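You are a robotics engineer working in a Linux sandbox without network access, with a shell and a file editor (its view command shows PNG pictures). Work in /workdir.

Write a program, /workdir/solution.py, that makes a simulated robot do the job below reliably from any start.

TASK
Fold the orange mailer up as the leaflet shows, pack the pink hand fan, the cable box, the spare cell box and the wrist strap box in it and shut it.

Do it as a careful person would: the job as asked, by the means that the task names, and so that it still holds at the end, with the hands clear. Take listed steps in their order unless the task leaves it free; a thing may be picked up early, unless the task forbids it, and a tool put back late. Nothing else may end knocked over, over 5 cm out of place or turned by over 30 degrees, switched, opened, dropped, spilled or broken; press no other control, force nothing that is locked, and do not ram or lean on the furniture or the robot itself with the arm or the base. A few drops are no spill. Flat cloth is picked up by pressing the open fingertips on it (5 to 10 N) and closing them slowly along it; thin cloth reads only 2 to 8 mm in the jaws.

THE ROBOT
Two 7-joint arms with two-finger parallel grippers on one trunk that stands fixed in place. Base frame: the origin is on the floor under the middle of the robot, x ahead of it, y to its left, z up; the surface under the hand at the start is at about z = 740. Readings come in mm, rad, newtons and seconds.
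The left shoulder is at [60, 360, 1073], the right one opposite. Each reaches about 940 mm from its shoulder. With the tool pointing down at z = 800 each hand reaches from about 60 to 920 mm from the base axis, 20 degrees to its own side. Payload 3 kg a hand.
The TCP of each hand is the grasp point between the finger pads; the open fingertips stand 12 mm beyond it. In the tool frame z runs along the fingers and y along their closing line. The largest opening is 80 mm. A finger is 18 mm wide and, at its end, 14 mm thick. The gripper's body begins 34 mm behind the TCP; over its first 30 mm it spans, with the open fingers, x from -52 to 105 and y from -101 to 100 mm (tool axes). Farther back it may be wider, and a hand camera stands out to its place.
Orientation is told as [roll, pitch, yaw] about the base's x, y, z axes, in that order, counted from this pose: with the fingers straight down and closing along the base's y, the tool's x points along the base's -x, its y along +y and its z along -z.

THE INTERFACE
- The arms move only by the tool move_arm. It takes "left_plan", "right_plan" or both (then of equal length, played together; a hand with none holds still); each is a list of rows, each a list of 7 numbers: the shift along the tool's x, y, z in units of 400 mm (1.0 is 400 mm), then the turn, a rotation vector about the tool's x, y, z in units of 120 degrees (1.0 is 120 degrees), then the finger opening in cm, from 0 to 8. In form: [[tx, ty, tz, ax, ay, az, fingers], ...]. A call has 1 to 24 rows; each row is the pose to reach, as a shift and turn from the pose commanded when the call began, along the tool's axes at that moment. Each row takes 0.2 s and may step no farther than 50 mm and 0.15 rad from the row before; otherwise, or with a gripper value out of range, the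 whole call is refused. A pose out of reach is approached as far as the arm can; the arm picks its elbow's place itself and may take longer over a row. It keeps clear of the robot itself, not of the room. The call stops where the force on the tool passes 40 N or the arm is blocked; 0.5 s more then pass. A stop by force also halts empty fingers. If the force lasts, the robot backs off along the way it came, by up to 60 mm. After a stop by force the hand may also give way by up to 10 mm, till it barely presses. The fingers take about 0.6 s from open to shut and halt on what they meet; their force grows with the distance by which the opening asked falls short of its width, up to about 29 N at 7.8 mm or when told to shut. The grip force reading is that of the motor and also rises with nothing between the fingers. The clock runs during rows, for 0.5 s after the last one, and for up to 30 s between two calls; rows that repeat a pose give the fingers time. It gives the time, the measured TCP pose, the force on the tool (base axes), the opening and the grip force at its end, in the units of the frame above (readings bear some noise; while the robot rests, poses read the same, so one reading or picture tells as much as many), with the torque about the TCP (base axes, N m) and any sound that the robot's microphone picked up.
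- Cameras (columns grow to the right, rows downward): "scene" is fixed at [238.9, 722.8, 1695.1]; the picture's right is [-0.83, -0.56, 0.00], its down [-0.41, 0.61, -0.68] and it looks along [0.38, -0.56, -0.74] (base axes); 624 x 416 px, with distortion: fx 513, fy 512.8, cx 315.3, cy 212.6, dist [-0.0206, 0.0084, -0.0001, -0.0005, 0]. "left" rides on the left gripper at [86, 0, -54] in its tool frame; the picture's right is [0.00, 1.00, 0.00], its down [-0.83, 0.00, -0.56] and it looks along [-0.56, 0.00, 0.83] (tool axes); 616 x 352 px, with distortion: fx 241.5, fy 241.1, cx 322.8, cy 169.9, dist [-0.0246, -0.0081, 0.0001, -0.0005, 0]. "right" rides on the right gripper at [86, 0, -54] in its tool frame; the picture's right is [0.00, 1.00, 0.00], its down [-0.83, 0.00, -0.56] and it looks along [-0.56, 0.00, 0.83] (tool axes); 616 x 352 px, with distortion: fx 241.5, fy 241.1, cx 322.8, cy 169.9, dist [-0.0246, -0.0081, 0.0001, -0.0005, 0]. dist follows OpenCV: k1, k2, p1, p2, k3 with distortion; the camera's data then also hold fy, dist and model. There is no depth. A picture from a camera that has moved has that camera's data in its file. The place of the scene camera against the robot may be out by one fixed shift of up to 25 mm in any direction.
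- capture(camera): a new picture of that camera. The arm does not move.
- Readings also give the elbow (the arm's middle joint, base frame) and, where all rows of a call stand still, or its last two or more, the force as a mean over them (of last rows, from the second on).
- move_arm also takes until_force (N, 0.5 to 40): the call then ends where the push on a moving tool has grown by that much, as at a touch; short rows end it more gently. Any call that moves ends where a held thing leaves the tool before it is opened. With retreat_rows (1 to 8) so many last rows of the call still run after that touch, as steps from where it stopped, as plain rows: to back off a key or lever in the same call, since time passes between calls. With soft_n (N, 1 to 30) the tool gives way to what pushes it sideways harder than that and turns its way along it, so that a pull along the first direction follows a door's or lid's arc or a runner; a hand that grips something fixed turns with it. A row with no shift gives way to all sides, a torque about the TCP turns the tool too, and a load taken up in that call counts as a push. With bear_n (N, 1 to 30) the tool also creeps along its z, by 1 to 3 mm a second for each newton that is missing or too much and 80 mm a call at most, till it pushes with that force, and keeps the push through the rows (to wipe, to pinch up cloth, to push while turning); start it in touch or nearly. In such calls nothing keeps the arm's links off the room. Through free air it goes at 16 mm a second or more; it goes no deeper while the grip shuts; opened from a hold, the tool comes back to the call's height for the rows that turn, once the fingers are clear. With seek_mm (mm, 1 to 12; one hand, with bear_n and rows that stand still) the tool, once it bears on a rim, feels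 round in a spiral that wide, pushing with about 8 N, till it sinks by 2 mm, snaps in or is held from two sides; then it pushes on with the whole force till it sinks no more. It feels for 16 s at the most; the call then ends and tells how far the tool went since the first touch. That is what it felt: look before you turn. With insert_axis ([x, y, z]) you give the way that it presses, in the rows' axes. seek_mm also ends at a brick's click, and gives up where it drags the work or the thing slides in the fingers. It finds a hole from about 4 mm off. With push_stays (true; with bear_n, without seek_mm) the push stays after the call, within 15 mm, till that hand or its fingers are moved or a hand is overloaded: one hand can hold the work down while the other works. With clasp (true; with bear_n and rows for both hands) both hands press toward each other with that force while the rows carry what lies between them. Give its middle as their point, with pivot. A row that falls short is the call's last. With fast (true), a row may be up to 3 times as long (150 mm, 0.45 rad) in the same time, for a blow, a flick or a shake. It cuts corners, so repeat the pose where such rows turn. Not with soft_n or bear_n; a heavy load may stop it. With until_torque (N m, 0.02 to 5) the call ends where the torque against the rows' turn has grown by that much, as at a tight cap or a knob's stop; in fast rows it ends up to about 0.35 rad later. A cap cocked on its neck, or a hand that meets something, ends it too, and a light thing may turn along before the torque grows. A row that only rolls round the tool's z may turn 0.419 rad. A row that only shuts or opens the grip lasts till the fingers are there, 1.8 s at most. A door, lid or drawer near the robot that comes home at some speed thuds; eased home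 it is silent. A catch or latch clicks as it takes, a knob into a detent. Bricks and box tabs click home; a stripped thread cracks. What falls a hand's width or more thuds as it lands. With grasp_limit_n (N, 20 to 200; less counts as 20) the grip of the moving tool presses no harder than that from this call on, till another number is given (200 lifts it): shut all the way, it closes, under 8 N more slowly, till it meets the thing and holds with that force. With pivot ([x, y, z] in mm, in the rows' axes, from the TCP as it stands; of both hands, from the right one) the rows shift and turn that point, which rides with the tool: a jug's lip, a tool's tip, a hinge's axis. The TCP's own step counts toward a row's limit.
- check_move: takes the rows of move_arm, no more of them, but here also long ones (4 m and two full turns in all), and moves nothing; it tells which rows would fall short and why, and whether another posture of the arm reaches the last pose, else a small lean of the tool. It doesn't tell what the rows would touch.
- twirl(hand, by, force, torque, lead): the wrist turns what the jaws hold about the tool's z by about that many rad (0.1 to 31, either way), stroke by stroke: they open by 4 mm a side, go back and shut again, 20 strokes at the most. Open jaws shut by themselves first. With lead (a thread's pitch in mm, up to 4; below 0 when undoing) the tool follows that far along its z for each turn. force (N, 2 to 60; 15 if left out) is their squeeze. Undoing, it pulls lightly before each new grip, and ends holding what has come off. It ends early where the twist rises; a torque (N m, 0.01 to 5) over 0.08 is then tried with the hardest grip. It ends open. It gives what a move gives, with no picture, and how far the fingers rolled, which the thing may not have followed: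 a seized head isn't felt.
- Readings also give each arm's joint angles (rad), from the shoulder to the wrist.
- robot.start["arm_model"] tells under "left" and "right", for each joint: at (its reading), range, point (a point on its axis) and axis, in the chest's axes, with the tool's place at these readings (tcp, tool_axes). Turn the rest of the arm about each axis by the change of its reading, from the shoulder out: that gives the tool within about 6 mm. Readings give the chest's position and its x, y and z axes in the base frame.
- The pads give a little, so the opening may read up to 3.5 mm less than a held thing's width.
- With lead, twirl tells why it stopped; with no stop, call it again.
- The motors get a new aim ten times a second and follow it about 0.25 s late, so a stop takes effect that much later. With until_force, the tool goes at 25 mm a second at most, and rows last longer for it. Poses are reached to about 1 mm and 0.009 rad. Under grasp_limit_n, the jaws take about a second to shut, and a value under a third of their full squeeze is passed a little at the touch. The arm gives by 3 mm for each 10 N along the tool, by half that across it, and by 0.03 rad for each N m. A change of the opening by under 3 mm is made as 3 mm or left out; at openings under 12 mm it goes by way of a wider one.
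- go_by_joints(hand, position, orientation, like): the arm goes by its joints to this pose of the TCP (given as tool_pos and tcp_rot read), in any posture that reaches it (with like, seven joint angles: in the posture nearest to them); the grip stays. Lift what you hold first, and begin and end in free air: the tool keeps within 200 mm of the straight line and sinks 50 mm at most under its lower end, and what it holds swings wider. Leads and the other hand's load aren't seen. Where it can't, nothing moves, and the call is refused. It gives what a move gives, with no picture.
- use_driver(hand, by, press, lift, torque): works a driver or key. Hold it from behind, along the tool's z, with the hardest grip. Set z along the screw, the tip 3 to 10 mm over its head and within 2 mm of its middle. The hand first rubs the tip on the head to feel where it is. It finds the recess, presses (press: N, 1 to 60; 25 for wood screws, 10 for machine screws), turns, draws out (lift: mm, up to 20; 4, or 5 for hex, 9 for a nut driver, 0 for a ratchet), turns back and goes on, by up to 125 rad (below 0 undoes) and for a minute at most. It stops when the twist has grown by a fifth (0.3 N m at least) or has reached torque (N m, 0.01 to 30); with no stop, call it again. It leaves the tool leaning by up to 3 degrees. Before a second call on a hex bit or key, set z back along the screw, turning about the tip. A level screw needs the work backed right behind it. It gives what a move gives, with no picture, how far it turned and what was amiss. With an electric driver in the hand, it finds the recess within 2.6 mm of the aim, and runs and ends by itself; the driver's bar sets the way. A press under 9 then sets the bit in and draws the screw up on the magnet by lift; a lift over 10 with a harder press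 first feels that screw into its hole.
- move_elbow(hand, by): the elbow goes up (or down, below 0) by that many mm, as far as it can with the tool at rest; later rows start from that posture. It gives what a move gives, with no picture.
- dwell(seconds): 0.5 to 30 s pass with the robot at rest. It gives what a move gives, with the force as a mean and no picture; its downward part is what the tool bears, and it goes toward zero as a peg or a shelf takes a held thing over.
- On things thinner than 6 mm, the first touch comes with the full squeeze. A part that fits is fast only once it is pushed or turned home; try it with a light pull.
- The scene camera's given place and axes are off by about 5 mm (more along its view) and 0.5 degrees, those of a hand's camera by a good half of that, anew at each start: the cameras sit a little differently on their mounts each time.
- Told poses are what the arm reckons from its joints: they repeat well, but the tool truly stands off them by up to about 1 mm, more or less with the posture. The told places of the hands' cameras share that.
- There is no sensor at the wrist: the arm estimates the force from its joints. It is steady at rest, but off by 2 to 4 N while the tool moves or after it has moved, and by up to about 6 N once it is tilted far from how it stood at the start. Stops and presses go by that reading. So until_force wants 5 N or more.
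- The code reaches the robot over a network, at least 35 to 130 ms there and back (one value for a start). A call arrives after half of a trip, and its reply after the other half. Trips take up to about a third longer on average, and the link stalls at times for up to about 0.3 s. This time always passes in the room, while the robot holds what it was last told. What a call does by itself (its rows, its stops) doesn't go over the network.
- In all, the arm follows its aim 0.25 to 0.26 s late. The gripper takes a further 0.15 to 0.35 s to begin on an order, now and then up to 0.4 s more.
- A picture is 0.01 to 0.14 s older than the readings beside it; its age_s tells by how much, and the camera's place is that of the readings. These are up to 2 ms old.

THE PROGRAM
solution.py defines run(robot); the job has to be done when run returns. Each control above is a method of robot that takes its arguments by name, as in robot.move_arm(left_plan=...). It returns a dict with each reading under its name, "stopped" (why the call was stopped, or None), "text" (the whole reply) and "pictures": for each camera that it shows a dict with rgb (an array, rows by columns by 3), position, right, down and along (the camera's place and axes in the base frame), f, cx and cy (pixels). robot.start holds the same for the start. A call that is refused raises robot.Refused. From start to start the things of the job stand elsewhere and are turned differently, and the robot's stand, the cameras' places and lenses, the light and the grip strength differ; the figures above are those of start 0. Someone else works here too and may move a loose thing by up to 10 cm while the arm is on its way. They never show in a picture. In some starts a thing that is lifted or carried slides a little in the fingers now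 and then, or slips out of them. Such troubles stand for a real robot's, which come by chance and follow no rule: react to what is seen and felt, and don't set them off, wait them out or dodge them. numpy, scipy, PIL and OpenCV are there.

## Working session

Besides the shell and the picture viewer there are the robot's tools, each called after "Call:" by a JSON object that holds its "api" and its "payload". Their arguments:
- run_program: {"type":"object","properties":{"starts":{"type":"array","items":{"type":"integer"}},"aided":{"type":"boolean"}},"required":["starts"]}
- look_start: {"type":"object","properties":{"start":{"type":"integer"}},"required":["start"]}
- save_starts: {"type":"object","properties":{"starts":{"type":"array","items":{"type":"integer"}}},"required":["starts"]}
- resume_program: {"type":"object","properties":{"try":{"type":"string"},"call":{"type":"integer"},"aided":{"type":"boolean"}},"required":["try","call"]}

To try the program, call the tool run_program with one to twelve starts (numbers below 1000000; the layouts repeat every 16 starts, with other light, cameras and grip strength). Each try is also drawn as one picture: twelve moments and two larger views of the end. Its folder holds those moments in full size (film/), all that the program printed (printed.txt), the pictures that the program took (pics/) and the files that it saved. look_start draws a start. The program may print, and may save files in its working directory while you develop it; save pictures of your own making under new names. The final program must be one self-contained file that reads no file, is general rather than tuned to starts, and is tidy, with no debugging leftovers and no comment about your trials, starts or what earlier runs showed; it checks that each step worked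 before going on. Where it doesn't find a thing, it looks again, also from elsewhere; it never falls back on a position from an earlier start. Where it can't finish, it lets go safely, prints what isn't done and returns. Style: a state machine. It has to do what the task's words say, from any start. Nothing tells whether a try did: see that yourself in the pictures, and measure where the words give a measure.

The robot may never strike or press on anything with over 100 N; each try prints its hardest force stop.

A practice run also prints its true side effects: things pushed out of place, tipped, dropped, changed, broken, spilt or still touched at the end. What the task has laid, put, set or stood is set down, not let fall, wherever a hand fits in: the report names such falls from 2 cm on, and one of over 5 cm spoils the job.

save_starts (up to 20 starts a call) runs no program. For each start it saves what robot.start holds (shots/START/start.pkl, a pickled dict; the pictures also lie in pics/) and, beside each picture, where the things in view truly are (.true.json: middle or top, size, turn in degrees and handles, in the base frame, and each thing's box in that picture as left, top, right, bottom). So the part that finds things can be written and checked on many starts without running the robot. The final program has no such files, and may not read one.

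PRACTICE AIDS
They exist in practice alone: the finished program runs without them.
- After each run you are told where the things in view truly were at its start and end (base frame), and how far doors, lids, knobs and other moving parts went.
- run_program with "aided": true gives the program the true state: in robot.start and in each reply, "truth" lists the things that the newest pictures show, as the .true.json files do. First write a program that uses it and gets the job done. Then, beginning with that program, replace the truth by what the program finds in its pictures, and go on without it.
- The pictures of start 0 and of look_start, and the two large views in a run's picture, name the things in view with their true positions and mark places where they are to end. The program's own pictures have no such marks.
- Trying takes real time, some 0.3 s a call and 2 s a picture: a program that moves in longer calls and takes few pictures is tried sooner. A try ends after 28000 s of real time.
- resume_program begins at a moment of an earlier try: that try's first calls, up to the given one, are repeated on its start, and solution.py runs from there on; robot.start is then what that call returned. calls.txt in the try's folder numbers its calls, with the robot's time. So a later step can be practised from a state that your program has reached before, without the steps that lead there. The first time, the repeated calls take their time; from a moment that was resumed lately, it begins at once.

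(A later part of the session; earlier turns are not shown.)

Call:
{"api": "run_program", "payload": {"starts": [300,301,302,303,304,305,306,307,308,309,310,311]}}

```text
start 300: the program ran to its end; ended at 1029 s after 555 calls; force stops 0; side effects: none; picture: runs/102_start300/film.png
truly, at the start (base frame, mm): orange mailer middle [598.0, 13.0, 741.0], turned -32.0 degrees; pink hand fan middle [634.0, 424.0, 765.0], turned 5.0 degrees; orange mailer inside top [600.0, 17.0, 743.0], turned -32.0 degrees; cable box middle [476.0, -212.0, 750.0], turned 137.0 degrees; spare cell box middle [567.0, -235.0, 752.0], turned 168.0 degrees; wrist strap box middle [692.0, -299.0, 749.0], turned -134.0 degrees; orange mailer left back ear middle [533.0, 177.0, 741.0], turned to 0.0 degrees (shut 90.0, open 0.0); orange mailer left lid wing middle [598.0, 263.0, 741.0], turned to 0.0 degrees (shut 90.0, open 0.0); orange mailer left outer wall middle [469.0, 93.0, 741.0], turned to -0.0 degrees (shut 90.0, open 0.0); orange mailer left wall top middle [434.0, 114.0, 741.0], turned to 0.0 degrees (shut 90.0, open 0.0); orange mailer left inner wall middle [400.0, 135.0, 741.0], turned to 0.0 degrees (shut 90.0, open 0.0); orange mailer back wall middle [654.0, 104.0, 741.0], turned to -0.0 degrees (shut 90.0, open 0.0); orange mailer lid middle [709.0, 193.0, 741.0], turned to 0.0 degrees (shut 90.0, open 0.0); orange mailer left front ear middle [422.0, -2.0, 741.0], turned to -0.0 degrees (shut 90.0, open 0.0); orange mailer right front ear middle [663.0, -150.0, 741.0], turned to -0.0 degrees (shut 90.0, open 0.0); orange mailer tuck flap middle [762.0, 279.0, 741.0], turned to -0.0 degrees (shut 90.0, open 0.0)
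truly, at the end (base frame, mm): orange mailer left wall top middle [496.0, 115.0, 817.0], turned to 89.8 degrees (shut 90.0, open 0.0); orange mailer right wall top middle [492.0, -105.0, 816.0], turned to 93.2 degrees (shut 90.0, open 0.0); orange mailer left outer wall middle [496.0, 119.0, 779.0], turned to 89.6 degrees (shut 90.0, open 0.0); orange mailer right outer wall middle [492.0, -108.0, 779.0], turned to 89.7 degrees (shut 90.0, open 0.0); orange mailer left lid wing middle [497.0, 107.0, 786.0], turned to 89.2 degrees (shut 90.0, open 0.0); orange mailer left inner wall middle [496.0, 112.0, 780.0], turned to 89.7 degrees (shut 90.0, open 0.0); orange mailer right inner wall middle [492.0, -101.0, 779.0], turned to 86.2 degrees (shut 90.0, open 0.0); orange mailer lid middle [495.0, 5.0, 814.0], turned to 91.3 degrees (shut 90.0, open 0.0); orange mailer tuck flap middle [428.0, 6.0, 778.0], turned to 88.3 degrees (shut 90.0, open 0.0); orange mailer front wall middle [425.0, 6.0, 779.0], turned to 89.2 degrees (shut 90.0, open 0.0)
truly, parts that move: orange mailer left back ear turns from 90 (shut) to 0 (open) degrees: 0 at the start, -24.6 to 139.5 on the way, 89.6 at the end; orange mailer left lid wing turns from 90 (shut) to 0 (open) degrees: 0 at the start, 0 to 144.2 on the way, 89.2 at the end; orange mailer left outer wall turns from 90 (shut) to 0 (open) degrees: -0 at the start, -0 to 90.3 on the way, 89.6 at the end; orange mailer left wall top turns from 90 (shut) to 0 (open) degrees: 0 at the start, 0 to 98.7 on the way, 89.8 at the end; orange mailer left inner wall turns from 90 (shut) to 0 (open) degrees: 0 at the start, -0.1 to 103.8 on the way, 89.7 at the end; orange mailer back wall turns from 90 (shut) to 0 (open) degrees: -0 at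 the start, -0 to 146.4 on the way, 90.7 at the end; orange mailer lid turns from 90 (shut) to 0 (open) degrees: 0 at the start, -1.3 to 91.3 on the way, 91.3 at the end; orange mailer left front ear turns from 90 (shut) to 0 (open) degrees: -0 at the start, -23.3 to 147.5 on the way, 89.6 at the end

start 301: the program ran to its end; ended at 1169 s after 613 calls; force stops 3, the hardest at 40 N; side effects: none; picture: runs/102_start301/film.png
truly, at the start (base frame, mm): orange mailer middle [695.0, -172.0, 741.0], turned 66.0 degrees; pink hand fan middle [522.0, 263.0, 765.0], turned -37.0 degrees; orange mailer inside top [692.0, -170.0, 743.0], turned 66.0 degrees; cable box middle [438.0, -464.0, 750.0], turned -165.0 degrees; spare cell box middle [740.0, -499.0, 752.0], turned -100.0 degrees; wrist strap box middle [646.0, -516.0, 749.0], turned 93.0 degrees; orange mailer right lid wing middle [553.0, 33.0, 741.0], turned to 0.0 degrees (shut 90.0, open 0.0); orange mailer left inner wall middle [602.0, -385.0, 741.0], turned to 0.0 degrees (shut 90.0, open 0.0); orange mailer tuck flap middle [409.0, -46.0, 741.0], turned to -0.0 degrees (shut 90.0, open 0.0); orange mailer lid middle [502.0, -87.0, 741.0], turned to 0.0 degrees (shut 90.0, open 0.0); orange mailer left wall top middle [618.0, -348.0, 741.0], turned to 0.0 degrees (shut 90.0, open 0.0); orange mailer right back ear middle [656.0, 0.0, 741.0], turned to 0.0 degrees (shut 90.0, open 0.0); orange mailer left outer wall middle [635.0, -310.0, 741.0], turned to 0.0 degrees (shut 90.0, open 0.0); orange mailer left back ear middle [542.0, -259.0, 741.0], turned to 0.0 degrees (shut 90.0, open 0.0); orange mailer back wall middle [598.0, -129.0, 741.0], turned to -0.0 degrees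 (shut 90.0, open 0.0); orange mailer left front ear middle [735.0, -344.0, 741.0], turned to -0.0 degrees (shut 90.0, open 0.0)
truly, at the end (base frame, mm): orange mailer right wall top middle [493.0, -108.0, 817.0], turned to 84.1 degrees (shut 90.0, open 0.0); orange mailer left wall top middle [499.0, 112.0, 817.0], turned to 90.1 degrees (shut 90.0, open 0.0); orange mailer right outer wall middle [493.0, -112.0, 779.0], turned to 89.7 degrees (shut 90.0, open 0.0); orange mailer left outer wall middle [500.0, 115.0, 779.0], turned to 89.6 degrees (shut 90.0, open 0.0); orange mailer left lid wing middle [500.0, 104.0, 786.0], turned to 89.2 degrees (shut 90.0, open 0.0); orange mailer right inner wall middle [493.0, -105.0, 780.0], turned to 95.3 degrees (shut 90.0, open 0.0); orange mailer left inner wall middle [499.0, 108.0, 779.0], turned to 89.4 degrees (shut 90.0, open 0.0); orange mailer lid middle [497.0, 2.0, 814.0], turned to 91.2 degrees (shut 90.0, open 0.0); orange bush middle [520.0, 576.0, 748.0], turned -91.0 degrees; blue cell middle [663.0, 576.0, 776.0], turned -93.0 degrees; orange mailer front wall middle [427.0, 4.0, 779.0], turned to 89.4 degrees (shut 90.0, open 0.0); mailer leaflet middle [917.0, 332.0, 873.0], turned -88.0 degrees; blue cell middle [663.0, 644.0, 776.0], turned -85.0 degrees
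truly, parts that move: orange mailer right lid wing turns from 90 (shut) to 0 (open) degrees: 0 at the start, 0 to 144.8 on the way, 89.3 at the end; orange mailer left inner wall turns from 90 (shut) to 0 (open) degrees: 0 at the start, 0 to 103.6 on the way, 89.4 at the end; orange mailer tuck flap turns from 90 (shut) to 0 (open) degrees: -0 at the start, -44.9 to 122.7 on the way, 88.4 at the end; orange mailer lid turns from 90 (shut) to 0 (open) degrees: 0 at the start, -1.5 to 91.3 on the way, 91.2 at the end; orange mailer left wall top turns from 90 (shut) to 0 (open) degrees: 0 at the start, 0 to 99.1 on the way, 90.1 at the end; orange mailer right back ear turns from 90 (shut) to 0 (open) degrees: 0 at the start, -21.6 to 141.3 on the way, 89.6 at the end; orange mailer left outer wall turns from 90 (shut) to 0 (open) degrees: 0 at the start, -0.1 to 90.3 on the way, 89.6 at the end; orange mailer left back ear turns from 90 (shut) to 0 (open) degrees: 0 at the start, -21.6 to 142.1 on the way, 89.6 at the end
Backing off: stopped in row 3 (left hand): the force on the tool passed its limit at 40 N (the readings are from after the stop); the commanded pose is now the measured one
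Backing off: stopped in row 2 (left hand): the force on the tool passed its limit at 40 N (the readings are from after the stop); the commanded pose is now the measured one
Backing off: stopped in row 2 (left hand): the force on the tool passed its limit at 40 N (the readings are from after the stop); the commanded pose is now the measured one

start 302: the program ran to its end; ended at 992 s after 514 calls; force stops 0; side effects: none; picture: runs/102_start302/film.png
truly, at the start (base frame, mm): orange mailer middle [415.0, -29.0, 741.0], turned -78.0 degrees; pink hand fan middle [422.0, 288.0, 765.0], turned -11.0 degrees; orange mailer inside top [418.0, -28.0, 743.0], turned -78.0 degrees; cable box middle [707.0, -285.0, 750.0], turned -163.0 degrees; spare cell box middle [678.0, -427.0, 752.0], turned -146.0 degrees; wrist strap box middle [438.0, -384.0, 749.0], turned 53.0 degrees; orange mailer left lid wing middle [594.0, 144.0, 741.0], turned to 0.0 degrees (shut 90.0, open 0.0); orange mailer left back ear middle [487.0, 132.0, 741.0], turned to 0.0 degrees (shut 90.0, open 0.0); orange mailer lid middle [621.0, 16.0, 741.0], turned to -0.0 degrees (shut 90.0, open 0.0); orange mailer back wall middle [519.0, -6.0, 741.0], turned to -0.0 degrees (shut 90.0, open 0.0); orange mailer tuck flap middle [720.0, 38.0, 741.0], turned to -0.0 degrees (shut 90.0, open 0.0); orange mailer left outer wall middle [382.0, 119.0, 741.0], turned to 0.0 degrees (shut 90.0, open 0.0); orange mailer left wall top middle [374.0, 159.0, 741.0], turned to 0.0 degrees (shut 90.0, open 0.0); orange mailer left inner wall middle [365.0, 198.0, 741.0], turned to 0.0 degrees (shut 90.0, open 0.0); orange mailer right lid wing middle [650.0, -111.0, 741.0], turned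 to 0.0 degrees (shut 90.0, open 0.0); orange mailer right inner wall middle [464.0, -256.0, 741.0], turned to 0.0 degrees (shut 90.0, open 0.0)
truly, at the end (base frame, mm): orange mailer right wall top middle [467.0, -144.0, 817.0], turned to 87.9 degrees (shut 90.0, open 0.0); orange mailer left wall top middle [472.0, 76.0, 816.0], turned to 93.2 degrees (shut 90.0, open 0.0); orange mailer left outer wall middle [472.0, 79.0, 779.0], turned to 89.7 degrees (shut 90.0, open 0.0); orange mailer right outer wall middle [467.0, -148.0, 779.0], turned to 89.6 degrees (shut 90.0, open 0.0); orange mailer left lid wing middle [473.0, 68.0, 786.0], turned to 89.2 degrees (shut 90.0, open 0.0); orange mailer right inner wall middle [467.0, -140.0, 780.0], turned to 91.6 degrees (shut 90.0, open 0.0); orange mailer left inner wall middle [472.0, 72.0, 779.0], turned to 86.2 degrees (shut 90.0, open 0.0); orange mailer lid middle [470.0, -34.0, 814.0], turned to 91.2 degrees (shut 90.0, open 0.0); mailer leaflet middle [814.0, 376.0, 873.0], turned -92.0 degrees; orange mailer front wall middle [400.0, -32.0, 779.0], turned to 89.3 degrees (shut 90.0, open 0.0); blue cell middle [613.0, 626.0, 776.0], turned -93.0 degrees
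truly, parts that move: orange mailer left lid wing turns from 90 (shut) to 0 (open) degrees: 0 at the start, 0 to 146.1 on the way, 89.2 at the end; orange mailer left back ear turns from 90 (shut) to 0 (open) degrees: 0 at the start, -22 to 140.4 on the way, 89.6 at the end; orange mailer lid turns from 90 (shut) to 0 (open) degrees: -0 at the start, -1.4 to 91.2 on the way, 91.2 at the end; orange mailer back wall turns from 90 (shut) to 0 (open) degrees: -0 at the start, -0 to 145.5 on the way, 90.7 at the end; orange mailer tuck flap turns from 90 (shut) to 0 (open) degrees: -0 at the start, -45 to 122.7 on the way, 88.4 at the end; orange mailer left outer wall turns from 90 (shut) to 0 (open) degrees: 0 at the start, 0 to 90.3 on the way, 89.7 at the end; orange mailer left wall top turns from 90 (shut) to 0 (open) degrees: 0 at the start, 0 to 99 on the way, 93.2 at the end; orange mailer left inner wall turns from 90 (shut) to 0 (open) degrees: 0 at the start, 0 to 102.9 on the way, 86.2 at the end

start 303: the program ran to its end; ended at 2396 s after 1318 calls; force stops 17, the hardest at 62 N; side effects: none; picture: runs/102_start303/film.png
truly, at the start (base frame, mm): orange mailer middle [503.0, -149.0, 741.0], turned -70.0 degrees; pink hand fan middle [370.0, 306.0, 765.0], turned 25.0 degrees; orange mailer inside top [507.0, -148.0, 743.0], turned -70.0 degrees; cable box middle [517.0, -534.0, 750.0], turned 19.0 degrees; spare cell box middle [410.0, -437.0, 752.0], turned -143.0 degrees; wrist strap box middle [590.0, -476.0, 749.0], turned -78.0 degrees; orange mailer left outer wall middle [451.0, -8.0, 741.0], turned to 0.0 degrees (shut 90.0, open 0.0); orange mailer left wall top middle [436.0, 30.0, 741.0], turned to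 0.0 degrees (shut 90.0, open 0.0); orange mailer left back ear middle [553.0, 20.0, 741.0], turned to 0.0 degrees (shut 90.0, open 0.0); orange mailer right front ear middle [454.0, -319.0, 741.0], turned to -0.0 degrees (shut 90.0, open 0.0); orange mailer left front ear middle [355.0, -54.0, 741.0], turned to -0.0 degrees (shut 90.0, open 0.0); orange mailer left inner wall middle [422.0, 68.0, 741.0], turned to 0.0 degrees (shut 90.0, open 0.0); orange mailer back wall middle [603.0, -112.0, 741.0], turned to -0.0 degrees (shut 90.0, open 0.0); orange mailer right inner wall middle [585.0, -367.0, 741.0], turned to 0.0 degrees (shut 90.0, open 0.0); orange mailer right wall top middle [571.0, -329.0, 741.0], turned to 0.0 degrees (shut 90.0, open 0.0); orange mailer front wall middle [404.0, -187.0, 741.0], turned to 0.0 degrees (shut 90.0, open 0.0)
truly, at the end (base frame, mm): orange mailer middle [539.0, -81.0, 741.0], turned -92.0 degrees; pink hand fan middle [403.0, 386.0, 765.0], turned 50.0 degrees; orange mailer inside top [543.0, -81.0, 743.0], turned -92.0 degrees; cable box middle [517.0, -534.0, 750.0], turned 19.0 degrees; spare cell box middle [410.0, -437.0, 752.0], turned -143.0 degrees; wrist strap box middle [590.0, -476.0, 749.0], turned -78.0 degrees; orange mailer right lid wing middle [543.0, -211.0, 851.0], turned to -4.0 degrees (shut 90.0, open 0.0); orange mailer left lid wing middle [552.0, 49.0, 851.0], turned to -5.5 degrees (shut 90.0, open 0.0); orange mailer right inner wall middle [532.0, -271.0, 788.0], turned to 87.0 degrees (shut 90.0, open 0.0); orange mailer left inner wall middle [546.0, 151.0, 755.0], turned to 0.3 degrees (shut 90.0, open 0.0); mailer leaflet middle [754.0, 358.0, 873.0], turned -89.0 degrees; orange mailer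 left wall top middle [545.0, 111.0, 750.0], turned to -0.0 degrees (shut 90.0, open 0.0); orange mailer right back ear middle [572.0, -198.0, 777.0], turned to 78.4 degrees (shut 90.0, open 0.0); orange mailer right front ear middle [492.0, -196.0, 781.0], turned to 76.7 degrees (shut 90.0, open 0.0); orange mailer left front ear middle [501.0, 33.0, 781.0], turned to 84.7 degrees (shut 90.0, open 0.0); orange mailer left back ear middle [580.0, 34.0, 777.0], turned to 78.1 degrees (shut 90.0, open 0.0)
truly, parts that move: orange mailer left outer wall turns from 90 (shut) to 0 (open) degrees: 0 at the start, -0.1 to 25.2 on the way, 6.2 at the end; orange mailer left wall top turns from 90 (shut) to 0 (open) degrees: 0 at the start, 0 to 2.6 on the way, -0 at the end; orange mailer left back ear turns from 90 (shut) to 0 (open) degrees: 0 at the start, -23 to 140 on the way, 78.1 at the end; orange mailer right front ear turns from 90 (shut) to 0 (open) degrees: -0 at the start, -13 to 145 on the way, 76.7 at the end; orange mailer left front ear turns from 90 (shut) to 0 (open) degrees: -0 at the start, -13 to 154.6 on the way, 84.7 at the end; orange mailer left inner wall turns from 90 (shut) to 0 (open) degrees: 0 at the start, 0 to 0.7 on the way, 0.3 at the end; orange mailer back wall turns from 90 (shut) to 0 (open) degrees: -0 at the start, -0 to 145.8 on the way, 90.8 at the end; orange mailer right inner wall turns from 90 (shut) to 0 (open) degrees: 0 at the start, 0 to 149.9 on the way, 87 at the end
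rom after the stop); the commanded pose is now the measured one
Backing off: stopped in row 11 (right hand): the force on the tool passed its limit at 42 N (the readings are from after the stop); the commanded pose is now the measured one
Backing off: stopped in row 2 (right hand): the force on the tool passed its limit at 41 N (the readings are from after the stop); the commanded pose is now the measured one
Backing off: stopped in row 12 (right hand): the force on the tool passed its limit at 43 N (the readings are from after the stop); the commanded pose is now the measured one
Backing off: stopped in row 7 (left hand): the force on the tool passed its limit at 59 N (the readings are from after the stop); the commanded pose is now the measured one
Backing off: stopped in row 10 (right hand): the force on the tool passed its limit at 47 N (the readings are from after the stop); the commanded pose is now the measured one
Backing off: stopped in row 10 (right hand): the force on the tool passed its limit at 45 N (the readings are from after the stop); the commanded pose is now the measured one
Backing off: stopped in row 1 (right hand): the force on the tool passed its limit at 40 N (the readings are from after the stop); the commanded pose is now the measured one
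Backing off: stopped in row 11 (right hand): the force on the tool passed its limit at 44 N (the readings are from after the stop); the commanded pose is now the measured one
Backing off: the mailer has been moved
Backing off: the mailer has been moved
Backing off: the mailer has been moved
Backing off: the mailer has been moved
Backing off: stopped in row 6 (right hand): the force on the tool passed its limit at 56 N (the readings are from after the stop); the commanded pose is now the measured one
Backing off: stopped in row 6 (right hand): the force on the tool passed its limit at 48 N (the readings are from after the stop); the commanded pose is now the measured one
Backing off: stopped in row 6 (right hand): the force on the tool passed its limit at 62 N (the readings are from after the stop); the commanded pose is now the measured one
Backing off: stopped in row 6 (right hand): the force on the tool passed its limit at 57 N (the readings are from after the stop); the commanded pose is now the measured one
Not done: the mailer is not folded up, the hand fan is not packed, the spare cell box is not packed, the cable box is not packed, the wrist strap box is not packed, the mailer is not shut

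start 304: the program ran to its end; ended at 1053 s after 553 calls; force stops 1, the hardest at 45 N; side effects: none; picture: runs/102_start304/film.png
truly, at the start (base frame, mm): orange mailer middle [472.0, -23.0, 741.0], turned -72.0 degrees; pink hand fan middle [521.0, 294.0, 765.0], turned -18.0 degrees; orange mailer inside top [476.0, -22.0, 743.0], turned -72.0 degrees; cable box middle [686.0, -324.0, 750.0], turned 23.0 degrees; spare cell box middle [523.0, -380.0, 752.0], turned 20.0 degrees; wrist strap box middle [377.0, -296.0, 749.0], turned 16.0 degrees; orange mailer left outer wall middle [425.0, 120.0, 741.0], turned to 0.0 degrees (shut 90.0, open 0.0); orange mailer left back ear middle [527.0, 144.0, 741.0], turned to 0.0 degrees (shut 90.0, open 0.0); orange mailer back wall middle [574.0, 10.0, 741.0], turned to -0.0 degrees (shut 90.0, open 0.0); orange mailer right front ear middle [417.0, -191.0, 741.0], turned to -0.0 degrees (shut 90.0, open 0.0); orange mailer left wall top middle [412.0, 159.0, 741.0], turned to 0.0 degrees (shut 90.0, open 0.0); orange mailer right inner wall middle [546.0, -244.0, 741.0], turned to 0.0 degrees (shut 90.0, open 0.0); orange mailer left front ear middle [328.0, 77.0, 741.0], turned to -0.0 degrees (shut 90.0, open 0.0); orange mailer right wall top middle [533.0, -205.0, 741.0], turned to 0.0 degrees (shut 90.0, open 0.0); orange mailer front wall middle [371.0, -57.0, 741.0], turned to 0.0 degrees (shut 90.0, open 0.0); orange mailer left inner wall middle [399.0, 197.0, 741.0], turned to 0.0 degrees (shut 90.0, open 0.0)
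truly, at the end (base frame, mm): orange mailer left wall top middle [500.0, 119.0, 817.0], turned to 89.8 degrees (shut 90.0, open 0.0); orange mailer right wall top middle [503.0, -102.0, 817.0], turned to 80.0 degrees (shut 90.0, open 0.0); orange mailer left outer wall middle [499.0, 122.0, 779.0], turned to 89.6 degrees (shut 90.0, open 0.0); orange mailer right outer wall middle [503.0, -105.0, 779.0], turned to 89.7 degrees (shut 90.0, open 0.0); orange mailer left lid wing middle [500.0, 111.0, 786.0], turned to 89.2 degrees (shut 90.0, open 0.0); orange mailer right inner wall middle [503.0, -98.0, 781.0], turned to 99.4 degrees (shut 90.0, open 0.0); orange mailer left inner wall middle [500.0, 115.0, 780.0], turned to 89.6 degrees (shut 90.0, open 0.0); orange mailer lid middle [502.0, 8.0, 814.0], turned to 91.1 degrees (shut 90.0, open 0.0); orange mailer tuck flap middle [435.0, 7.0, 778.0], turned to 88.5 degrees (shut 90.0, open 0.0); orange mailer front wall middle [432.0, 7.0, 779.0], turned to 89.2 degrees (shut 90.0, open 0.0); blue cell middle [663.0, 626.0, 776.0], turned -93.0 degrees; mailer leaflet middle [906.0, 418.0, 873.0], turned -96.0 degrees
truly, parts that move: orange mailer left outer wall turns from 90 (shut) to 0 (open) degrees: 0 at the start, -0.1 to 90.3 on the way, 89.6 at the end; orange mailer left back ear turns from 90 (shut) to 0 (open) degrees: 0 at the start, -23 to 139.7 on the way, 89.6 at the end; orange mailer back wall turns from 90 (shut) to 0 (open) degrees: -0 at the start, -0 to 145.8 on the way, 90.9 at the end; orange mailer right front ear turns from 90 (shut) to 0 (open) degrees: -0 at the start, -21.9 to 146.4 on the way, 89.6 at the end; orange mailer left wall top turns from 90 (shut) to 0 (open) degrees: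 0 at the start, 0 to 99.4 on the way, 89.8 at the end; orange mailer right inner wall turns from 90 (shut) to 0 (open) degrees: 0 at the start, 0 to 124.5 on the way, 99.4 at the end; orange mailer left front ear turns from 90 (shut) to 0 (open) degrees: -0 at the start, -21.9 to 146.2 on the way, 89.6 at the end; orange mailer right wall top turns from 90 (shut) to 0 (open) degrees: 0 at the start, 0 to 81.5 on the way, 80 at the end
Backing off: stopped in row 5 (right hand): the force on the tool passed its limit at 45 N (the readings are from after the stop); the commanded pose is now the measured one

start 305: the program ran to its end; ended at 970 s after 517 calls; force stops 1, the hardest at 40 N; side effects: none; picture: runs/102_start305/film.png
truly, at the start (base frame, mm): orange mailer middle [543.0, -7.0, 741.0], turned -86.0 degrees; pink hand fan middle [473.0, 368.0, 765.0], turned 31.0 degrees; orange mailer inside top [547.0, -7.0, 743.0], turned -86.0 degrees; cable box middle [439.0, -328.0, 750.0], turned -8.0 degrees; spare cell box middle [602.0, -362.0, 752.0], turned 18.0 degrees; wrist strap box middle [810.0, -205.0, 749.0], turned 50.0 degrees; orange mailer left back ear middle [639.0, 141.0, 741.0], turned to 0.0 degrees (shut 90.0, open 0.0); orange mailer left wall top middle [531.0, 185.0, 741.0], turned to 0.0 degrees (shut 90.0, open 0.0); orange mailer right inner wall middle [557.0, -239.0, 741.0], turned to 0.0 degrees (shut 90.0, open 0.0); orange mailer left inner wall middle [529.0, 225.0, 741.0], turned to 0.0 degrees (shut 90.0, open 0.0); orange mailer left outer wall middle [534.0, 144.0, 741.0], turned to 0.0 degrees (shut 90.0, open 0.0); orange mailer right wall top middle [555.0, -198.0, 741.0], turned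 to 0.0 degrees (shut 90.0, open 0.0); orange mailer left lid wing middle [747.0, 136.0, 741.0], turned to 0.0 degrees (shut 90.0, open 0.0); orange mailer right front ear middle [446.0, -154.0, 741.0], turned to -0.0 degrees (shut 90.0, open 0.0); orange mailer right outer wall middle [552.0, -158.0, 741.0], turned to -0.0 degrees (shut 90.0, open 0.0); orange mailer back wall middle [649.0, 0.0, 741.0], turned to -0.0 degrees (shut 90.0, open 0.0)
truly, at the end (base frame, mm): orange mailer right wall top middle [497.0, -88.0, 817.0], turned to 82.8 degrees (shut 90.0, open 0.0); orange mailer left wall top middle [493.0, 133.0, 816.0], turned to 93.1 degrees (shut 90.0, open 0.0); orange mailer right outer wall middle [497.0, -91.0, 779.0], turned to 89.7 degrees (shut 90.0, open 0.0); orange mailer left outer wall middle [493.0, 136.0, 779.0], turned to 89.7 degrees (shut 90.0, open 0.0); orange mailer left lid wing middle [494.0, 125.0, 786.0], turned to 89.2 degrees (shut 90.0, open 0.0); orange mailer right inner wall middle [497.0, -84.0, 780.0], turned to 96.6 degrees (shut 90.0, open 0.0); orange mailer left inner wall middle [493.0, 129.0, 779.0], turned to 86.3 degrees (shut 90.0, open 0.0); orange mailer lid middle [496.0, 22.0, 814.0], turned to 91.4 degrees (shut 90.0, open 0.0); orange mailer front wall middle [426.0, 21.0, 779.0], turned to 89.2 degrees (shut 90.0, open 0.0); blue cell middle [663.0, 626.0, 776.0], turned -93.0 degrees; mailer leaflet middle [883.0, 412.0, 873.0], turned -86.0 degrees
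truly, parts that move: orange mailer left back ear turns from 90 (shut) to 0 (open) degrees: 0 at the start, -23.5 to 142.5 on the way, 89.6 at the end; orange mailer left wall top turns from 90 (shut) to 0 (open) degrees: 0 at the start, 0 to 98.9 on the way, 93.1 at the end; orange mailer right inner wall turns from 90 (shut) to 0 (open) degrees: 0 at the start, 0 to 115.8 on the way, 96.6 at the end; orange mailer left inner wall turns from 90 (shut) to 0 (open) degrees: 0 at the start, 0 to 104.9 on the way, 86.3 at the end; orange mailer left outer wall turns from 90 (shut) to 0 (open) degrees: 0 at the start, 0 to 90.3 on the way, 89.7 at the end; orange mailer right wall top turns from 90 (shut) to 0 (open) degrees: 0 at the start, 0 to 83.1 on the way, 82.8 at the end; orange mailer left lid wing turns from 90 (shut) to 0 (open) degrees: 0 at the start, 0 to 144.3 on the way, 89.2 at the end; orange mailer right front ear turns from 90 (shut) to 0 (open) degrees: -0 at the start, -21.8 to 148.7 on the way, 89.6 at the end

start 306: the program ran to its end; ended at 1059 s after 548 calls; force stops 1, the hardest at 40 N; side effects: none; picture: runs/102_start306/film.png
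truly, at the start (base frame, mm): orange mailer middle [527.0, -2.0, 741.0], turned -83.0 degrees; pink hand fan middle [553.0, 292.0, 765.0], turned 5.0 degrees; orange mailer inside top [531.0, -2.0, 743.0], turned -83.0 degrees; cable box middle [605.0, -384.0, 750.0], turned 115.0 degrees; spare cell box middle [510.0, -324.0, 752.0], turned -164.0 degrees; wrist strap box middle [711.0, -302.0, 749.0], turned 172.0 degrees; orange mailer left outer wall middle [509.0, 148.0, 741.0], turned to 0.0 degrees (shut 90.0, open 0.0); orange mailer left wall top middle [503.0, 188.0, 741.0], turned to 0.0 degrees (shut 90.0, open 0.0); orange mailer left inner wall middle [498.0, 228.0, 741.0], turned to 0.0 degrees (shut 90.0, open 0.0); orange mailer left front ear middle [405.0, 125.0, 741.0], turned to -0.0 degrees (shut 90.0, open 0.0); orange mailer left back ear middle [614.0, 151.0, 741.0], turned to 0.0 degrees (shut 90.0, open 0.0); orange mailer front wall middle [422.0, -15.0, 741.0], turned to 0.0 degrees (shut 90.0, open 0.0); orange mailer back wall middle [633.0, 11.0, 741.0], turned to -0.0 degrees (shut 90.0, open 0.0); orange mailer right inner wall middle [556.0, -232.0, 741.0], turned to 0.0 degrees (shut 90.0, open 0.0); orange mailer left lid wing middle [722.0, 154.0, 741.0], turned to 0.0 degrees (shut 90.0, open 0.0); orange mailer right wall top middle [551.0, -192.0, 741.0], turned to 0.0 degrees (shut 90.0, open 0.0)
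truly, at the end (base frame, mm): orange mailer right wall top middle [489.0, -52.0, 817.0], turned to 87.4 degrees (shut 90.0, open 0.0); orange mailer left wall top middle [493.0, 168.0, 816.0], turned to 90.5 degrees (shut 90.0, open 0.0); orange mailer left outer wall middle [493.0, 171.0, 779.0], turned to 89.6 degrees (shut 90.0, open 0.0); orange mailer right outer wall middle [489.0, -56.0, 779.0], turned to 89.6 degrees (shut 90.0, open 0.0); orange mailer right inner wall middle [489.0, -48.0, 780.0], turned to 92.1 degrees (shut 90.0, open 0.0); orange mailer lid middle [492.0, 58.0, 814.0], turned to 91.1 degrees (shut 90.0, open 0.0); thumb nut middle [503.0, 625.0, 750.0], turned -85.0 degrees; orange bush middle [570.0, 626.0, 748.0], turned -91.0 degrees; orange mailer front wall middle [422.0, 59.0, 779.0], turned to 89.1 degrees (shut 90.0, open 0.0); blue cell middle [713.0, 626.0, 776.0], turned -93.0 degrees; thumb nut middle [505.0, 697.0, 750.0], turned -92.0 degrees; orange bush middle [573.0, 697.0, 748.0], turned -91.0 degrees; mailer leaflet middle [908.0, 425.0, 873.0], turned -86.0 degrees; speed knob middle [642.0, 696.0, 751.0], turned -96.0 degrees
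truly, parts that move: orange mailer left outer wall turns from 90 (shut) to 0 (open) degrees: 0 at the start, 0 to 90.3 on the way, 89.6 at the end; orange mailer left wall top turns from 90 (shut) to 0 (open) degrees: 0 at the start, 0 to 99.4 on the way, 90.5 at the end; orange mailer left inner wall turns from 90 (shut) to 0 (open) degrees: 0 at the start, 0 to 105.6 on the way, 89 at the end; orange mailer left front ear turns from 90 (shut) to 0 (open) degrees: -0 at the start, -20.3 to 145.7 on the way, 89.6 at the end; orange mailer left back ear turns from 90 (shut) to 0 (open) degrees: 0 at the start, -23.8 to 140.5 on the way, 89.6 at the end; orange mailer front wall turns from 90 (shut) to 0 (open) degrees: 0 at the start, 0 to 143.9 on the way, 89.1 at the end; orange mailer back wall turns from 90 (shut) to 0 (open) degrees: -0 at the start, -0.3 to 146.1 on the way, 90.9 at the end; orange mailer right inner wall turns from 90 (shut) to 0 (open) degrees: 0 at the start, 0 to 106.8 on the way, 92.1 at the end
Backing off: stopped in row 2 (right hand): the force on the tool passed its limit at 40 N (the readings are from after the stop); the commanded pose is now the measured one

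start 307: the program ran to its end; ended at 1180 s after 618 calls; force stops 2, the hardest at 43 N; side effects: none; picture: runs/102_start307/film.png
truly, at the start (base frame, mm): orange mailer middle [529.0, -70.0, 741.0], turned -80.0 degrees; pink hand fan middle [519.0, 318.0, 765.0], turned 23.0 degrees; orange mailer inside top [533.0, -69.0, 743.0], turned -80.0 degrees; cable box middle [405.0, -319.0, 750.0], turned 150.0 degrees; spare cell box middle [495.0, -412.0, 752.0], turned -121.0 degrees; wrist strap box middle [686.0, -330.0, 749.0], turned -100.0 degrees; orange mailer right inner wall middle [571.0, -298.0, 741.0], turned to 0.0 degrees (shut 90.0, open 0.0); orange mailer right wall top middle [564.0, -258.0, 741.0], turned to 0.0 degrees (shut 90.0, open 0.0); orange mailer left wall top middle [495.0, 119.0, 741.0], turned to 0.0 degrees (shut 90.0, open 0.0); orange mailer left inner wall middle [488.0, 159.0, 741.0], turned to 0.0 degrees (shut 90.0, open 0.0); orange mailer left back ear middle [608.0, 88.0, 741.0], turned to 0.0 degrees (shut 90.0, open 0.0); orange mailer left outer wall middle [502.0, 79.0, 741.0], turned to 0.0 degrees (shut 90.0, open 0.0); orange mailer right outer wall middle [557.0, -218.0, 741.0], turned to -0.0 degrees (shut 90.0, open 0.0); orange mailer right front ear middle [451.0, -228.0, 741.0], turned to -0.0 degrees (shut 90.0, open 0.0); orange mailer left lid wing middle [715.0, 97.0, 741.0], turned to 0.0 degrees (shut 90.0, open 0.0); orange mailer left front ear middle [401.0, 50.0, 741.0], turned to -0.0 degrees (shut 90.0, open 0.0)
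truly, at the end (base frame, mm): orange mailer right wall top middle [470.0, -133.0, 817.0], turned to 83.1 degrees (shut 90.0, open 0.0); orange mailer left wall top middle [469.0, 88.0, 817.0], turned to 90.2 degrees (shut 90.0, open 0.0); orange mailer right outer wall middle [470.0, -136.0, 779.0], turned to 89.7 degrees (shut 90.0, open 0.0); orange mailer left outer wall middle [469.0, 91.0, 779.0], turned to 89.6 degrees (shut 90.0, open 0.0); orange mailer right inner wall middle [470.0, -129.0, 780.0], turned to 96.3 degrees (shut 90.0, open 0.0); orange mailer left lid wing middle [470.0, 80.0, 786.0], turned to 89.2 degrees (shut 90.0, open 0.0); orange mailer left inner wall middle [469.0, 84.0, 779.0], turned to 89.2 degrees (shut 90.0, open 0.0); orange mailer lid middle [470.0, -23.0, 814.0], turned to 91.5 degrees (shut 90.0, open 0.0); orange mailer front wall middle [400.0, -23.0, 779.0], turned to 89.4 degrees (shut 90.0, open 0.0); orange bush middle [470.0, 576.0, 748.0], turned -91.0 degrees; mailer leaflet middle [829.0, 387.0, 873.0], turned -92.0 degrees; blue cell middle [613.0, 576.0, 776.0], turned -93.0 degrees; thumb nut middle [403.0, 575.0, 750.0], turned -85.0 degrees; blue cell middle [613.0, 644.0, 776.0], turned -85.0 degrees
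truly, parts that move: orange mailer right inner wall turns from 90 (shut) to 0 (open) degrees: 0 at the start, 0 to 123 on the way, 96.3 at the end; orange mailer right wall top turns from 90 (shut) to 0 (open) degrees: 0 at the start, 0 to 84.6 on the way, 83.1 at the end; orange mailer left wall top turns from 90 (shut) to 0 (open) degrees: 0 at the start, 0 to 98.7 on the way, 90.2 at the end; orange mailer left inner wall turns from 90 (shut) to 0 (open) degrees: 0 at the start, 0 to 104.2 on the way, 89.2 at the end; orange mailer left back ear turns from 90 (shut) to 0 (open) degrees: 0 at the start, -22.4 to 139.5 on the way, 89.6 at the end; orange mailer left outer wall turns from 90 (shut) to 0 (open) degrees: 0 at the start, -0.3 to 90.3 on the way, 89.6 at the end; orange mailer right outer wall turns from 90 (shut) to 0 (open) degrees: -0 at the start, -0 to 90.4 on the way, 89.7 at the end; orange mailer right front ear turns from 90 (shut) to 0 (open) degrees: -0 at the start, -21.3 to 146.1 on the way, 89.6 at the end
Backing off: stopped in row 6 (right hand): the force on the tool passed its limit at 43 N (the readings are from after the stop); the commanded pose is now the measured one
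Backing off: stopped in row 11 (right hand): the force on the tool passed its limit at 40 N (the readings are from after the stop); the commanded pose is now the measured one

start 308: the program ran to its end; ended at 1347 s after 746 calls; force stops 6, the hardest at 49 N; side effects: none; picture: runs/102_start308/film.png
truly, at the start (base frame, mm): orange mailer middle [568.0, -195.0, 741.0], turned 26.0 degrees; pink hand fan middle [511.0, 243.0, 765.0], turned -5.0 degrees; orange mailer inside top [566.0, -192.0, 743.0], turned 26.0 degrees; cable box middle [355.0, -462.0, 750.0], turned -136.0 degrees; spare cell box middle [483.0, -420.0, 752.0], turned 161.0 degrees; wrist strap box middle [550.0, -507.0, 749.0], turned -84.0 degrees; orange mailer back wall middle [521.0, -99.0, 741.0], turned to -0.0 degrees (shut 90.0, open 0.0); orange mailer lid middle [476.0, -5.0, 741.0], turned to 0.0 degrees (shut 90.0, open 0.0); orange mailer left lid wing middle [358.0, -61.0, 741.0], turned to 0.0 degrees (shut 90.0, open 0.0); orange mailer left back ear middle [395.0, -162.0, 741.0], turned to 0.0 degrees (shut 90.0, open 0.0); orange mailer tuck flap middle [432.0, 86.0, 741.0], turned to -0.0 degrees (shut 90.0, open 0.0); orange mailer right lid wing middle [593.0, 53.0, 741.0], turned to 0.0 degrees (shut 90.0, open 0.0); orange mailer right back ear middle [649.0, -39.0, 741.0], turned to 0.0 degrees (shut 90.0, open 0.0); orange mailer left inner wall middle [359.0, -296.0, 741.0], turned to 0.0 degrees (shut 90.0, open 0.0); orange mailer left front ear middle [486.0, -351.0, 741.0], turned to -0.0 degrees (shut 90.0, open 0.0); orange mailer left wall top middle [395.0, -279.0, 741.0], turned to 0.0 degrees (shut 90.0, open 0.0)
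truly, at the end (base frame, mm): orange mailer right wall top middle [436.0, -184.0, 817.0], turned to 88.0 degrees (shut 90.0, open 0.0); orange mailer left wall top middle [423.0, 36.0, 816.0], turned to 94.1 degrees (shut 90.0, open 0.0); orange mailer right outer wall middle [436.0, -188.0, 779.0], turned to 89.6 degrees (shut 90.0, open 0.0); orange mailer left outer wall middle [423.0, 39.0, 779.0], turned to 89.7 degrees (shut 90.0, open 0.0); orange mailer left lid wing middle [424.0, 28.0, 786.0], turned to 89.2 degrees (shut 90.0, open 0.0); orange mailer right inner wall middle [436.0, -181.0, 780.0], turned to 91.5 degrees (shut 90.0, open 0.0); orange mailer left inner wall middle [423.0, 32.0, 779.0], turned to 85.3 degrees (shut 90.0, open 0.0); mailer leaflet middle [778.0, 336.0, 873.0], turned -100.0 degrees; orange mailer lid middle [430.0, -74.0, 814.0], turned to 91.1 degrees (shut 90.0, open 0.0); orange mailer back wall middle [498.0, -70.0, 779.0], turned to 90.9 degrees (shut 90.0, open 0.0); orange mailer tuck flap middle [363.0, -78.0, 778.0], turned to 88.6 degrees (shut 90.0, open 0.0); orange mailer front wall middle [360.0, -79.0, 779.0], turned to 89.3 degrees (shut 90.0, open 0.0); blue cell middle [563.0, 576.0, 776.0], turned -93.0 degrees
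truly, parts that move: orange mailer back wall turns from 90 (shut) to 0 (open) degrees: -0 at the start, -0 to 146 on the way, 90.9 at the end; orange mailer lid turns from 90 (shut) to 0 (open) degrees: 0 at the start, -1.7 to 91.1 on the way, 91.1 at the end; orange mailer left lid wing turns from 90 (shut) to 0 (open) degrees: 0 at the start, 0 to 145.4 on the way, 89.2 at the end; orange mailer left back ear turns from 90 (shut) to 0 (open) degrees: 0 at the start, -23.4 to 143.2 on the way, 89.6 at the end; orange mailer tuck flap turns from 90 (shut) to 0 (open) degrees: -0 at the start, -44.6 to 121.9 on the way, 88.6 at the end; orange mailer right lid wing turns from 90 (shut) to 0 (open) degrees: 0 at the start, 0 to 145.2 on the way, 89.2 at the end; orange mailer right back ear turns from 90 (shut) to 0 (open) degrees: 0 at the start, -23.4 to 142.3 on the way, 89.6 at the end; orange mailer left inner wall turns from 90 (shut) to 0 (open) degrees: 0 at the start, 0 to 108.1 on the way, 85.3 at the end
Backing off: stopped in row 1 (right hand): the force on the tool passed its limit at 40 N (the readings are from after the stop); the commanded pose is now the measured one
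Backing off: stopped in row 1 (right hand): the force on the tool passed its limit at 40 N (the readings are from after the stop); the commanded pose is now the measured one
Backing off: stopped in row 4 (right hand): the force on the tool passed its limit at 42 N (the readings are from after the stop); the commanded pose is now the measured one
Backing off: stopped in row 5 (right hand): the force on the tool passed its limit at 41 N (the readings are from after the stop); the commanded pose is now the measured one
Backing off: stopped in row 6 (right hand): the force on the tool passed its limit at 49 N (the readings are from after the stop); the commanded pose is now the measured one
Backing off: stopped in row 4 (left hand): the force on the tool passed its limit at 40 N (the readings are from after the stop); the commanded pose is now the measured one

start 309: the program ran to its end; ended at 1123 s after 603 calls; force stops 1, the hardest at 44 N; side effects: none; picture: runs/102_start309/film.png
truly, at the start (base frame, mm): orange mailer middle [456.0, -127.0, 741.0], turned -53.0 degrees; pink hand fan middle [479.0, 262.0, 765.0], turned -13.0 degrees; orange mailer inside top [460.0, -124.0, 743.0], turned -53.0 degrees; cable box middle [478.0, -395.0, 750.0], turned 32.0 degrees; spare cell box middle [384.0, -424.0, 752.0], turned 145.0 degrees; wrist strap box middle [610.0, -498.0, 749.0], turned -165.0 degrees; orange mailer left back ear middle [456.0, 50.0, 741.0], turned to 0.0 degrees (shut 90.0, open 0.0); orange mailer left lid wing middle [549.0, 105.0, 741.0], turned to 0.0 degrees (shut 90.0, open 0.0); orange mailer back wall middle [542.0, -63.0, 741.0], turned to -0.0 degrees (shut 90.0, open 0.0); orange mailer left outer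 wall middle [366.0, -6.0, 741.0], turned to -0.0 degrees (shut 90.0, open 0.0); orange mailer left wall top middle [342.0, 27.0, 741.0], turned to 0.0 degrees (shut 90.0, open 0.0); orange mailer lid middle [626.0, 0.0, 741.0], turned to -0.0 degrees (shut 90.0, open 0.0); orange mailer left inner wall middle [318.0, 59.0, 741.0], turned to 0.0 degrees (shut 90.0, open 0.0); orange mailer right front ear middle [457.0, -303.0, 741.0], turned to -0.0 degrees (shut 90.0, open 0.0); orange mailer tuck flap middle [707.0, 60.0, 741.0], turned to -0.0 degrees (shut 90.0, open 0.0); orange mailer left front ear middle [288.0, -76.0, 741.0], turned to -0.0 degrees (shut 90.0, open 0.0)
truly, at the end (base frame, mm): orange mailer left wall top middle [493.0, 106.0, 816.0], turned to 94.2 degrees (shut 90.0, open 0.0); orange mailer right wall top middle [497.0, -114.0, 816.0], turned to 92.5 degrees (shut 90.0, open 0.0); orange mailer left outer wall middle [493.0, 109.0, 779.0], turned to 89.7 degrees (shut 90.0, open 0.0); orange mailer right outer wall middle [497.0, -118.0, 779.0], turned to 89.7 degrees (shut 90.0, open 0.0); orange mailer left lid wing middle [494.0, 98.0, 786.0], turned to 89.2 degrees (shut 90.0, open 0.0); orange mailer right lid wing middle [498.0, -106.0, 786.0], turned to 89.2 degrees (shut 90.0, open 0.0); orange mailer left inner wall middle [493.0, 102.0, 779.0], turned to 85.3 degrees (shut 90.0, open 0.0); orange mailer right inner wall middle [497.0, -110.0, 779.0], turned to 86.9 degrees (shut 90.0, open 0.0); mailer leaflet middle [809.0, 394.0, 873.0], turned -87.0 degrees; orange mailer lid middle [495.0, -4.0, 814.0], turned to 91.2 degrees (shut 90.0, open 0.0); blue cell middle [613.0, 576.0, 776.0], turned -93.0 degrees; orange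 mailer front wall middle [425.0, -5.0, 779.0], turned to 89.4 degrees (shut 90.0, open 0.0)
truly, parts that move: orange mailer left back ear turns from 90 (shut) to 0 (open) degrees: 0 at the start, -20 to 142.8 on the way, 89.6 at the end; orange mailer left lid wing turns from 90 (shut) to 0 (open) degrees: 0 at the start, 0 to 144.3 on the way, 89.2 at the end; orange mailer back wall turns from 90 (shut) to 0 (open) degrees: -0 at the start, -0 to 144.7 on the way, 90.8 at the end; orange mailer left outer wall turns from 90 (shut) to 0 (open) degrees: -0 at the start, -0.3 to 90.3 on the way, 89.7 at the end; orange mailer left wall top turns from 90 (shut) to 0 (open) degrees: 0 at the start, 0 to 99 on the way, 94.2 at the end; orange mailer lid turns from 90 (shut) to 0 (open) degrees: -0 at the start, -1.5 to 91.2 on the way, 91.2 at the end; orange mailer left inner wall turns from 90 (shut) to 0 (open) degrees: 0 at the start, 0 to 110 on the way, 85.3 at the end; orange mailer right front ear turns from 90 (shut) to 0 (open) degrees: -0 at the start, -22.8 to 146 on the way, 89.6 at the end
Backing off: the edge slipped off the fingers
Backing off: stopped in row 5 (right hand): the force on the tool passed its limit at 44 N (the readings are from after the stop); the commanded pose is now the measured one

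start 310: the program ran to its end; ended at 1050 s after 525 calls; force stops 1, the hardest at 40 N; side effects: none; picture: runs/102_start310/film.png
truly, at the start (base frame, mm): orange mailer middle [535.0, -44.0, 741.0], turned -117.0 degrees; pink hand fan middle [511.0, 290.0, 765.0], turned -20.0 degrees; orange mailer inside top [539.0, -46.0, 743.0], turned -117.0 degrees; cable box middle [484.0, -512.0, 750.0], turned 135.0 degrees; spare cell box middle [584.0, -453.0, 752.0], turned 48.0 degrees; wrist strap box middle [388.0, -394.0, 749.0], turned -59.0 degrees; orange mailer front wall middle [440.0, 4.0, 741.0], turned to 0.0 degrees (shut 90.0, open 0.0); orange mailer left front ear middle [505.0, 130.0, 741.0], turned to -0.0 degrees (shut 90.0, open 0.0); orange mailer right inner wall middle [430.0, -251.0, 741.0], turned to 0.0 degrees (shut 90.0, open 0.0); orange mailer left outer wall middle [603.0, 91.0, 741.0], turned to 0.0 degrees (shut 90.0, open 0.0); orange mailer right wall top middle [448.0, -215.0, 741.0], turned to 0.0 degrees (shut 90.0, open 0.0); orange mailer left wall top middle [622.0, 127.0, 741.0], turned to 0.0 degrees (shut 90.0, open 0.0); orange mailer right outer wall middle [467.0, -179.0, 741.0], turned to -0.0 degrees (shut 90.0, open 0.0); orange mailer right front ear middle [377.0, -122.0, 741.0], turned to -0.0 degrees (shut 90.0, open 0.0); orange mailer right back ear middle [565.0, -217.0, 741.0], turned to 0.0 degrees (shut 90.0, open 0.0); orange mailer left inner wall middle [640.0, 163.0, 741.0], turned to 0.0 degrees (shut 90.0, open 0.0)
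truly, at the end (base frame, mm): orange mailer right wall top middle [499.0, -112.0, 817.0], turned to 79.9 degrees (shut 90.0, open 0.0); orange mailer left wall top middle [496.0, 108.0, 816.0], turned to 92.4 degrees (shut 90.0, open 0.0); orange mailer left outer wall middle [496.0, 111.0, 779.0], turned to 89.7 degrees (shut 90.0, open 0.0); orange mailer right outer wall middle [499.0, -116.0, 779.0], turned to 89.7 degrees (shut 90.0, open 0.0); orange mailer left lid wing middle [496.0, 100.0, 786.0], turned to 89.2 degrees (shut 90.0, open 0.0); orange mailer right inner wall middle [499.0, -109.0, 781.0], turned to 99.5 degrees (shut 90.0, open 0.0); orange mailer lid middle [498.0, -2.0, 814.0], turned to 91.1 degrees (shut 90.0, open 0.0); blue cell middle [663.0, 576.0, 776.0], turned -93.0 degrees; orange mailer front wall middle [428.0, -3.0, 779.0], turned to 89.4 degrees (shut 90.0, open 0.0); mailer leaflet middle [880.0, 382.0, 873.0], turned -79.0 degrees
truly, parts that move: orange mailer front wall turns from 90 (shut) to 0 (open) degrees: 0 at the start, 0 to 144.8 on the way, 89.4 at the end; orange mailer left front ear turns from 90 (shut) to 0 (open) degrees: -0 at the start, -22.7 to 147.2 on the way, 89.6 at the end; orange mailer right inner wall turns from 90 (shut) to 0 (open) degrees: 0 at the start, -0.1 to 121.8 on the way, 99.5 at the end; orange mailer left outer wall turns from 90 (shut) to 0 (open) degrees: 0 at the start, -0.4 to 90.3 on the way, 89.7 at the end; orange mailer right wall top turns from 90 (shut) to 0 (open) degrees: 0 at the start, -0.1 to 80.9 on the way, 79.9 at the end; orange mailer left wall top turns from 90 (shut) to 0 (open) degrees: 0 at the start, 0 to 99.2 on the way, 92.4 at the end; orange mailer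 right outer wall turns from 90 (shut) to 0 (open) degrees: -0 at the start, -0 to 90.4 on the way, 89.7 at the end; orange mailer right front ear turns from 90 (shut) to 0 (open) degrees: -0 at the start, -22.7 to 146.2 on the way, 89.6 at the end

start 311: the program ran to its end; ended at 1116 s after 605 calls; force stops 4, the hardest at 40 N; side effects: none; picture: runs/102_start311/film.png
truly, at the start (base frame, mm): orange mailer middle [437.0, -15.0, 741.0], turned -116.0 degrees; pink hand fan middle [506.0, 347.0, 765.0], turned 24.0 degrees; orange mailer inside top [440.0, -17.0, 743.0], turned -116.0 degrees; cable box middle [532.0, -436.0, 750.0], turned 131.0 degrees; spare cell box middle [432.0, -381.0, 752.0], turned -42.0 degrees; wrist strap box middle [533.0, -353.0, 749.0], turned -120.0 degrees; orange mailer left wall top middle [522.0, 157.0, 741.0], turned to 0.0 degrees (shut 90.0, open 0.0); orange mailer left outer wall middle [504.0, 120.0, 741.0], turned to 0.0 degrees (shut 90.0, open 0.0); orange mailer left back ear middle [594.0, 65.0, 741.0], turned to 0.0 degrees (shut 90.0, open 0.0); orange mailer left inner wall middle [540.0, 193.0, 741.0], turned to 0.0 degrees (shut 90.0, open 0.0); orange mailer left front ear middle [405.0, 158.0, 741.0], turned to -0.0 degrees (shut 90.0, open 0.0); orange mailer left lid wing middle [685.0, 8.0, 741.0], turned to 0.0 degrees (shut 90.0, open 0.0); orange mailer right back ear middle [468.0, -188.0, 741.0], turned to 0.0 degrees (shut 90.0, open 0.0); orange mailer back wall middle [532.0, -62.0, 741.0], turned to -0.0 degrees (shut 90.0, open 0.0); orange mailer right lid wing middle [569.0, -226.0, 741.0], turned to 0.0 degrees (shut 90.0, open 0.0); orange mailer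 right inner wall middle [334.0, -223.0, 741.0], turned to 0.0 degrees (shut 90.0, open 0.0)
truly, at the end (base frame, mm): orange mailer right wall top middle [438.0, -105.0, 817.0], turned to 88.5 degrees (shut 90.0, open 0.0); orange mailer left wall top middle [438.0, 116.0, 817.0], turned to 89.5 degrees (shut 90.0, open 0.0); orange mailer right outer wall middle [438.0, -108.0, 779.0], turned to 89.6 degrees (shut 90.0, open 0.0); orange mailer left outer wall middle [438.0, 119.0, 779.0], turned to 89.6 degrees (shut 90.0, open 0.0); orange mailer left lid wing middle [439.0, 108.0, 786.0], turned to 89.2 degrees (shut 90.0, open 0.0); orange mailer right inner wall middle [438.0, -101.0, 780.0], turned to 91.0 degrees (shut 90.0, open 0.0); orange mailer left inner wall middle [438.0, 112.0, 780.0], turned to 89.9 degrees (shut 90.0, open 0.0); mailer leaflet middle [734.0, 422.0, 873.0], turned -87.0 degrees; orange mailer lid middle [438.0, 6.0, 814.0], turned to 91.3 degrees (shut 90.0, open 0.0); orange mailer tuck flap middle [371.0, 6.0, 778.0], turned to 88.4 degrees (shut 90.0, open 0.0); orange mailer front wall middle [368.0, 6.0, 779.0], turned to 89.3 degrees (shut 90.0, open 0.0); blue cell middle [563.0, 626.0, 776.0], turned -93.0 degrees
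truly, parts that move: orange mailer left wall top turns from 90 (shut) to 0 (open) degrees: 0 at the start, 0 to 99.1 on the way, 89.5 at the end; orange mailer left outer wall turns from 90 (shut) to 0 (open) degrees: 0 at the start, -0.9 to 90.3 on the way, 89.6 at the end; orange mailer left back ear turns from 90 (shut) to 0 (open) degrees: 0 at the start, -22.2 to 142.3 on the way, 89.6 at the end; orange mailer left inner wall turns from 90 (shut) to 0 (open) degrees: 0 at the start, 0 to 103.8 on the way, 89.9 at the end; orange mailer left front ear turns from 90 (shut) to 0 (open) degrees: -0 at the start, -23.8 to 144.4 on the way, 89.6 at the end; orange mailer left lid wing turns from 90 (shut) to 0 (open) degrees: 0 at the start, 0 to 143.6 on the way, 89.2 at the end; orange mailer right back ear turns from 90 (shut) to 0 (open) degrees: 0 at the start, -22.2 to 141.3 on the way, 89.6 at the end; orange mailer back wall turns from 90 (shut) to 0 (open) degrees: -0 at the start, -0 to 145.6 on the way, 90.7 at the end
Backing off: the edge slipped off the fingers
Backing off: stopped in row 2 (right hand): the force on the tool passed its limit at 40 N (the readings are from after the stop); the commanded pose is now the measured one
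Backing off: stopped in row 11 (left hand): the force on the tool passed its limit at 40 N (the readings are from after the stop); the commanded pose is now the measured one
Backing off: stopped in row 5 (left hand): the force on the tool passed its limit at 40 N (the readings are from after the stop); the commanded pose is now the measured one
```

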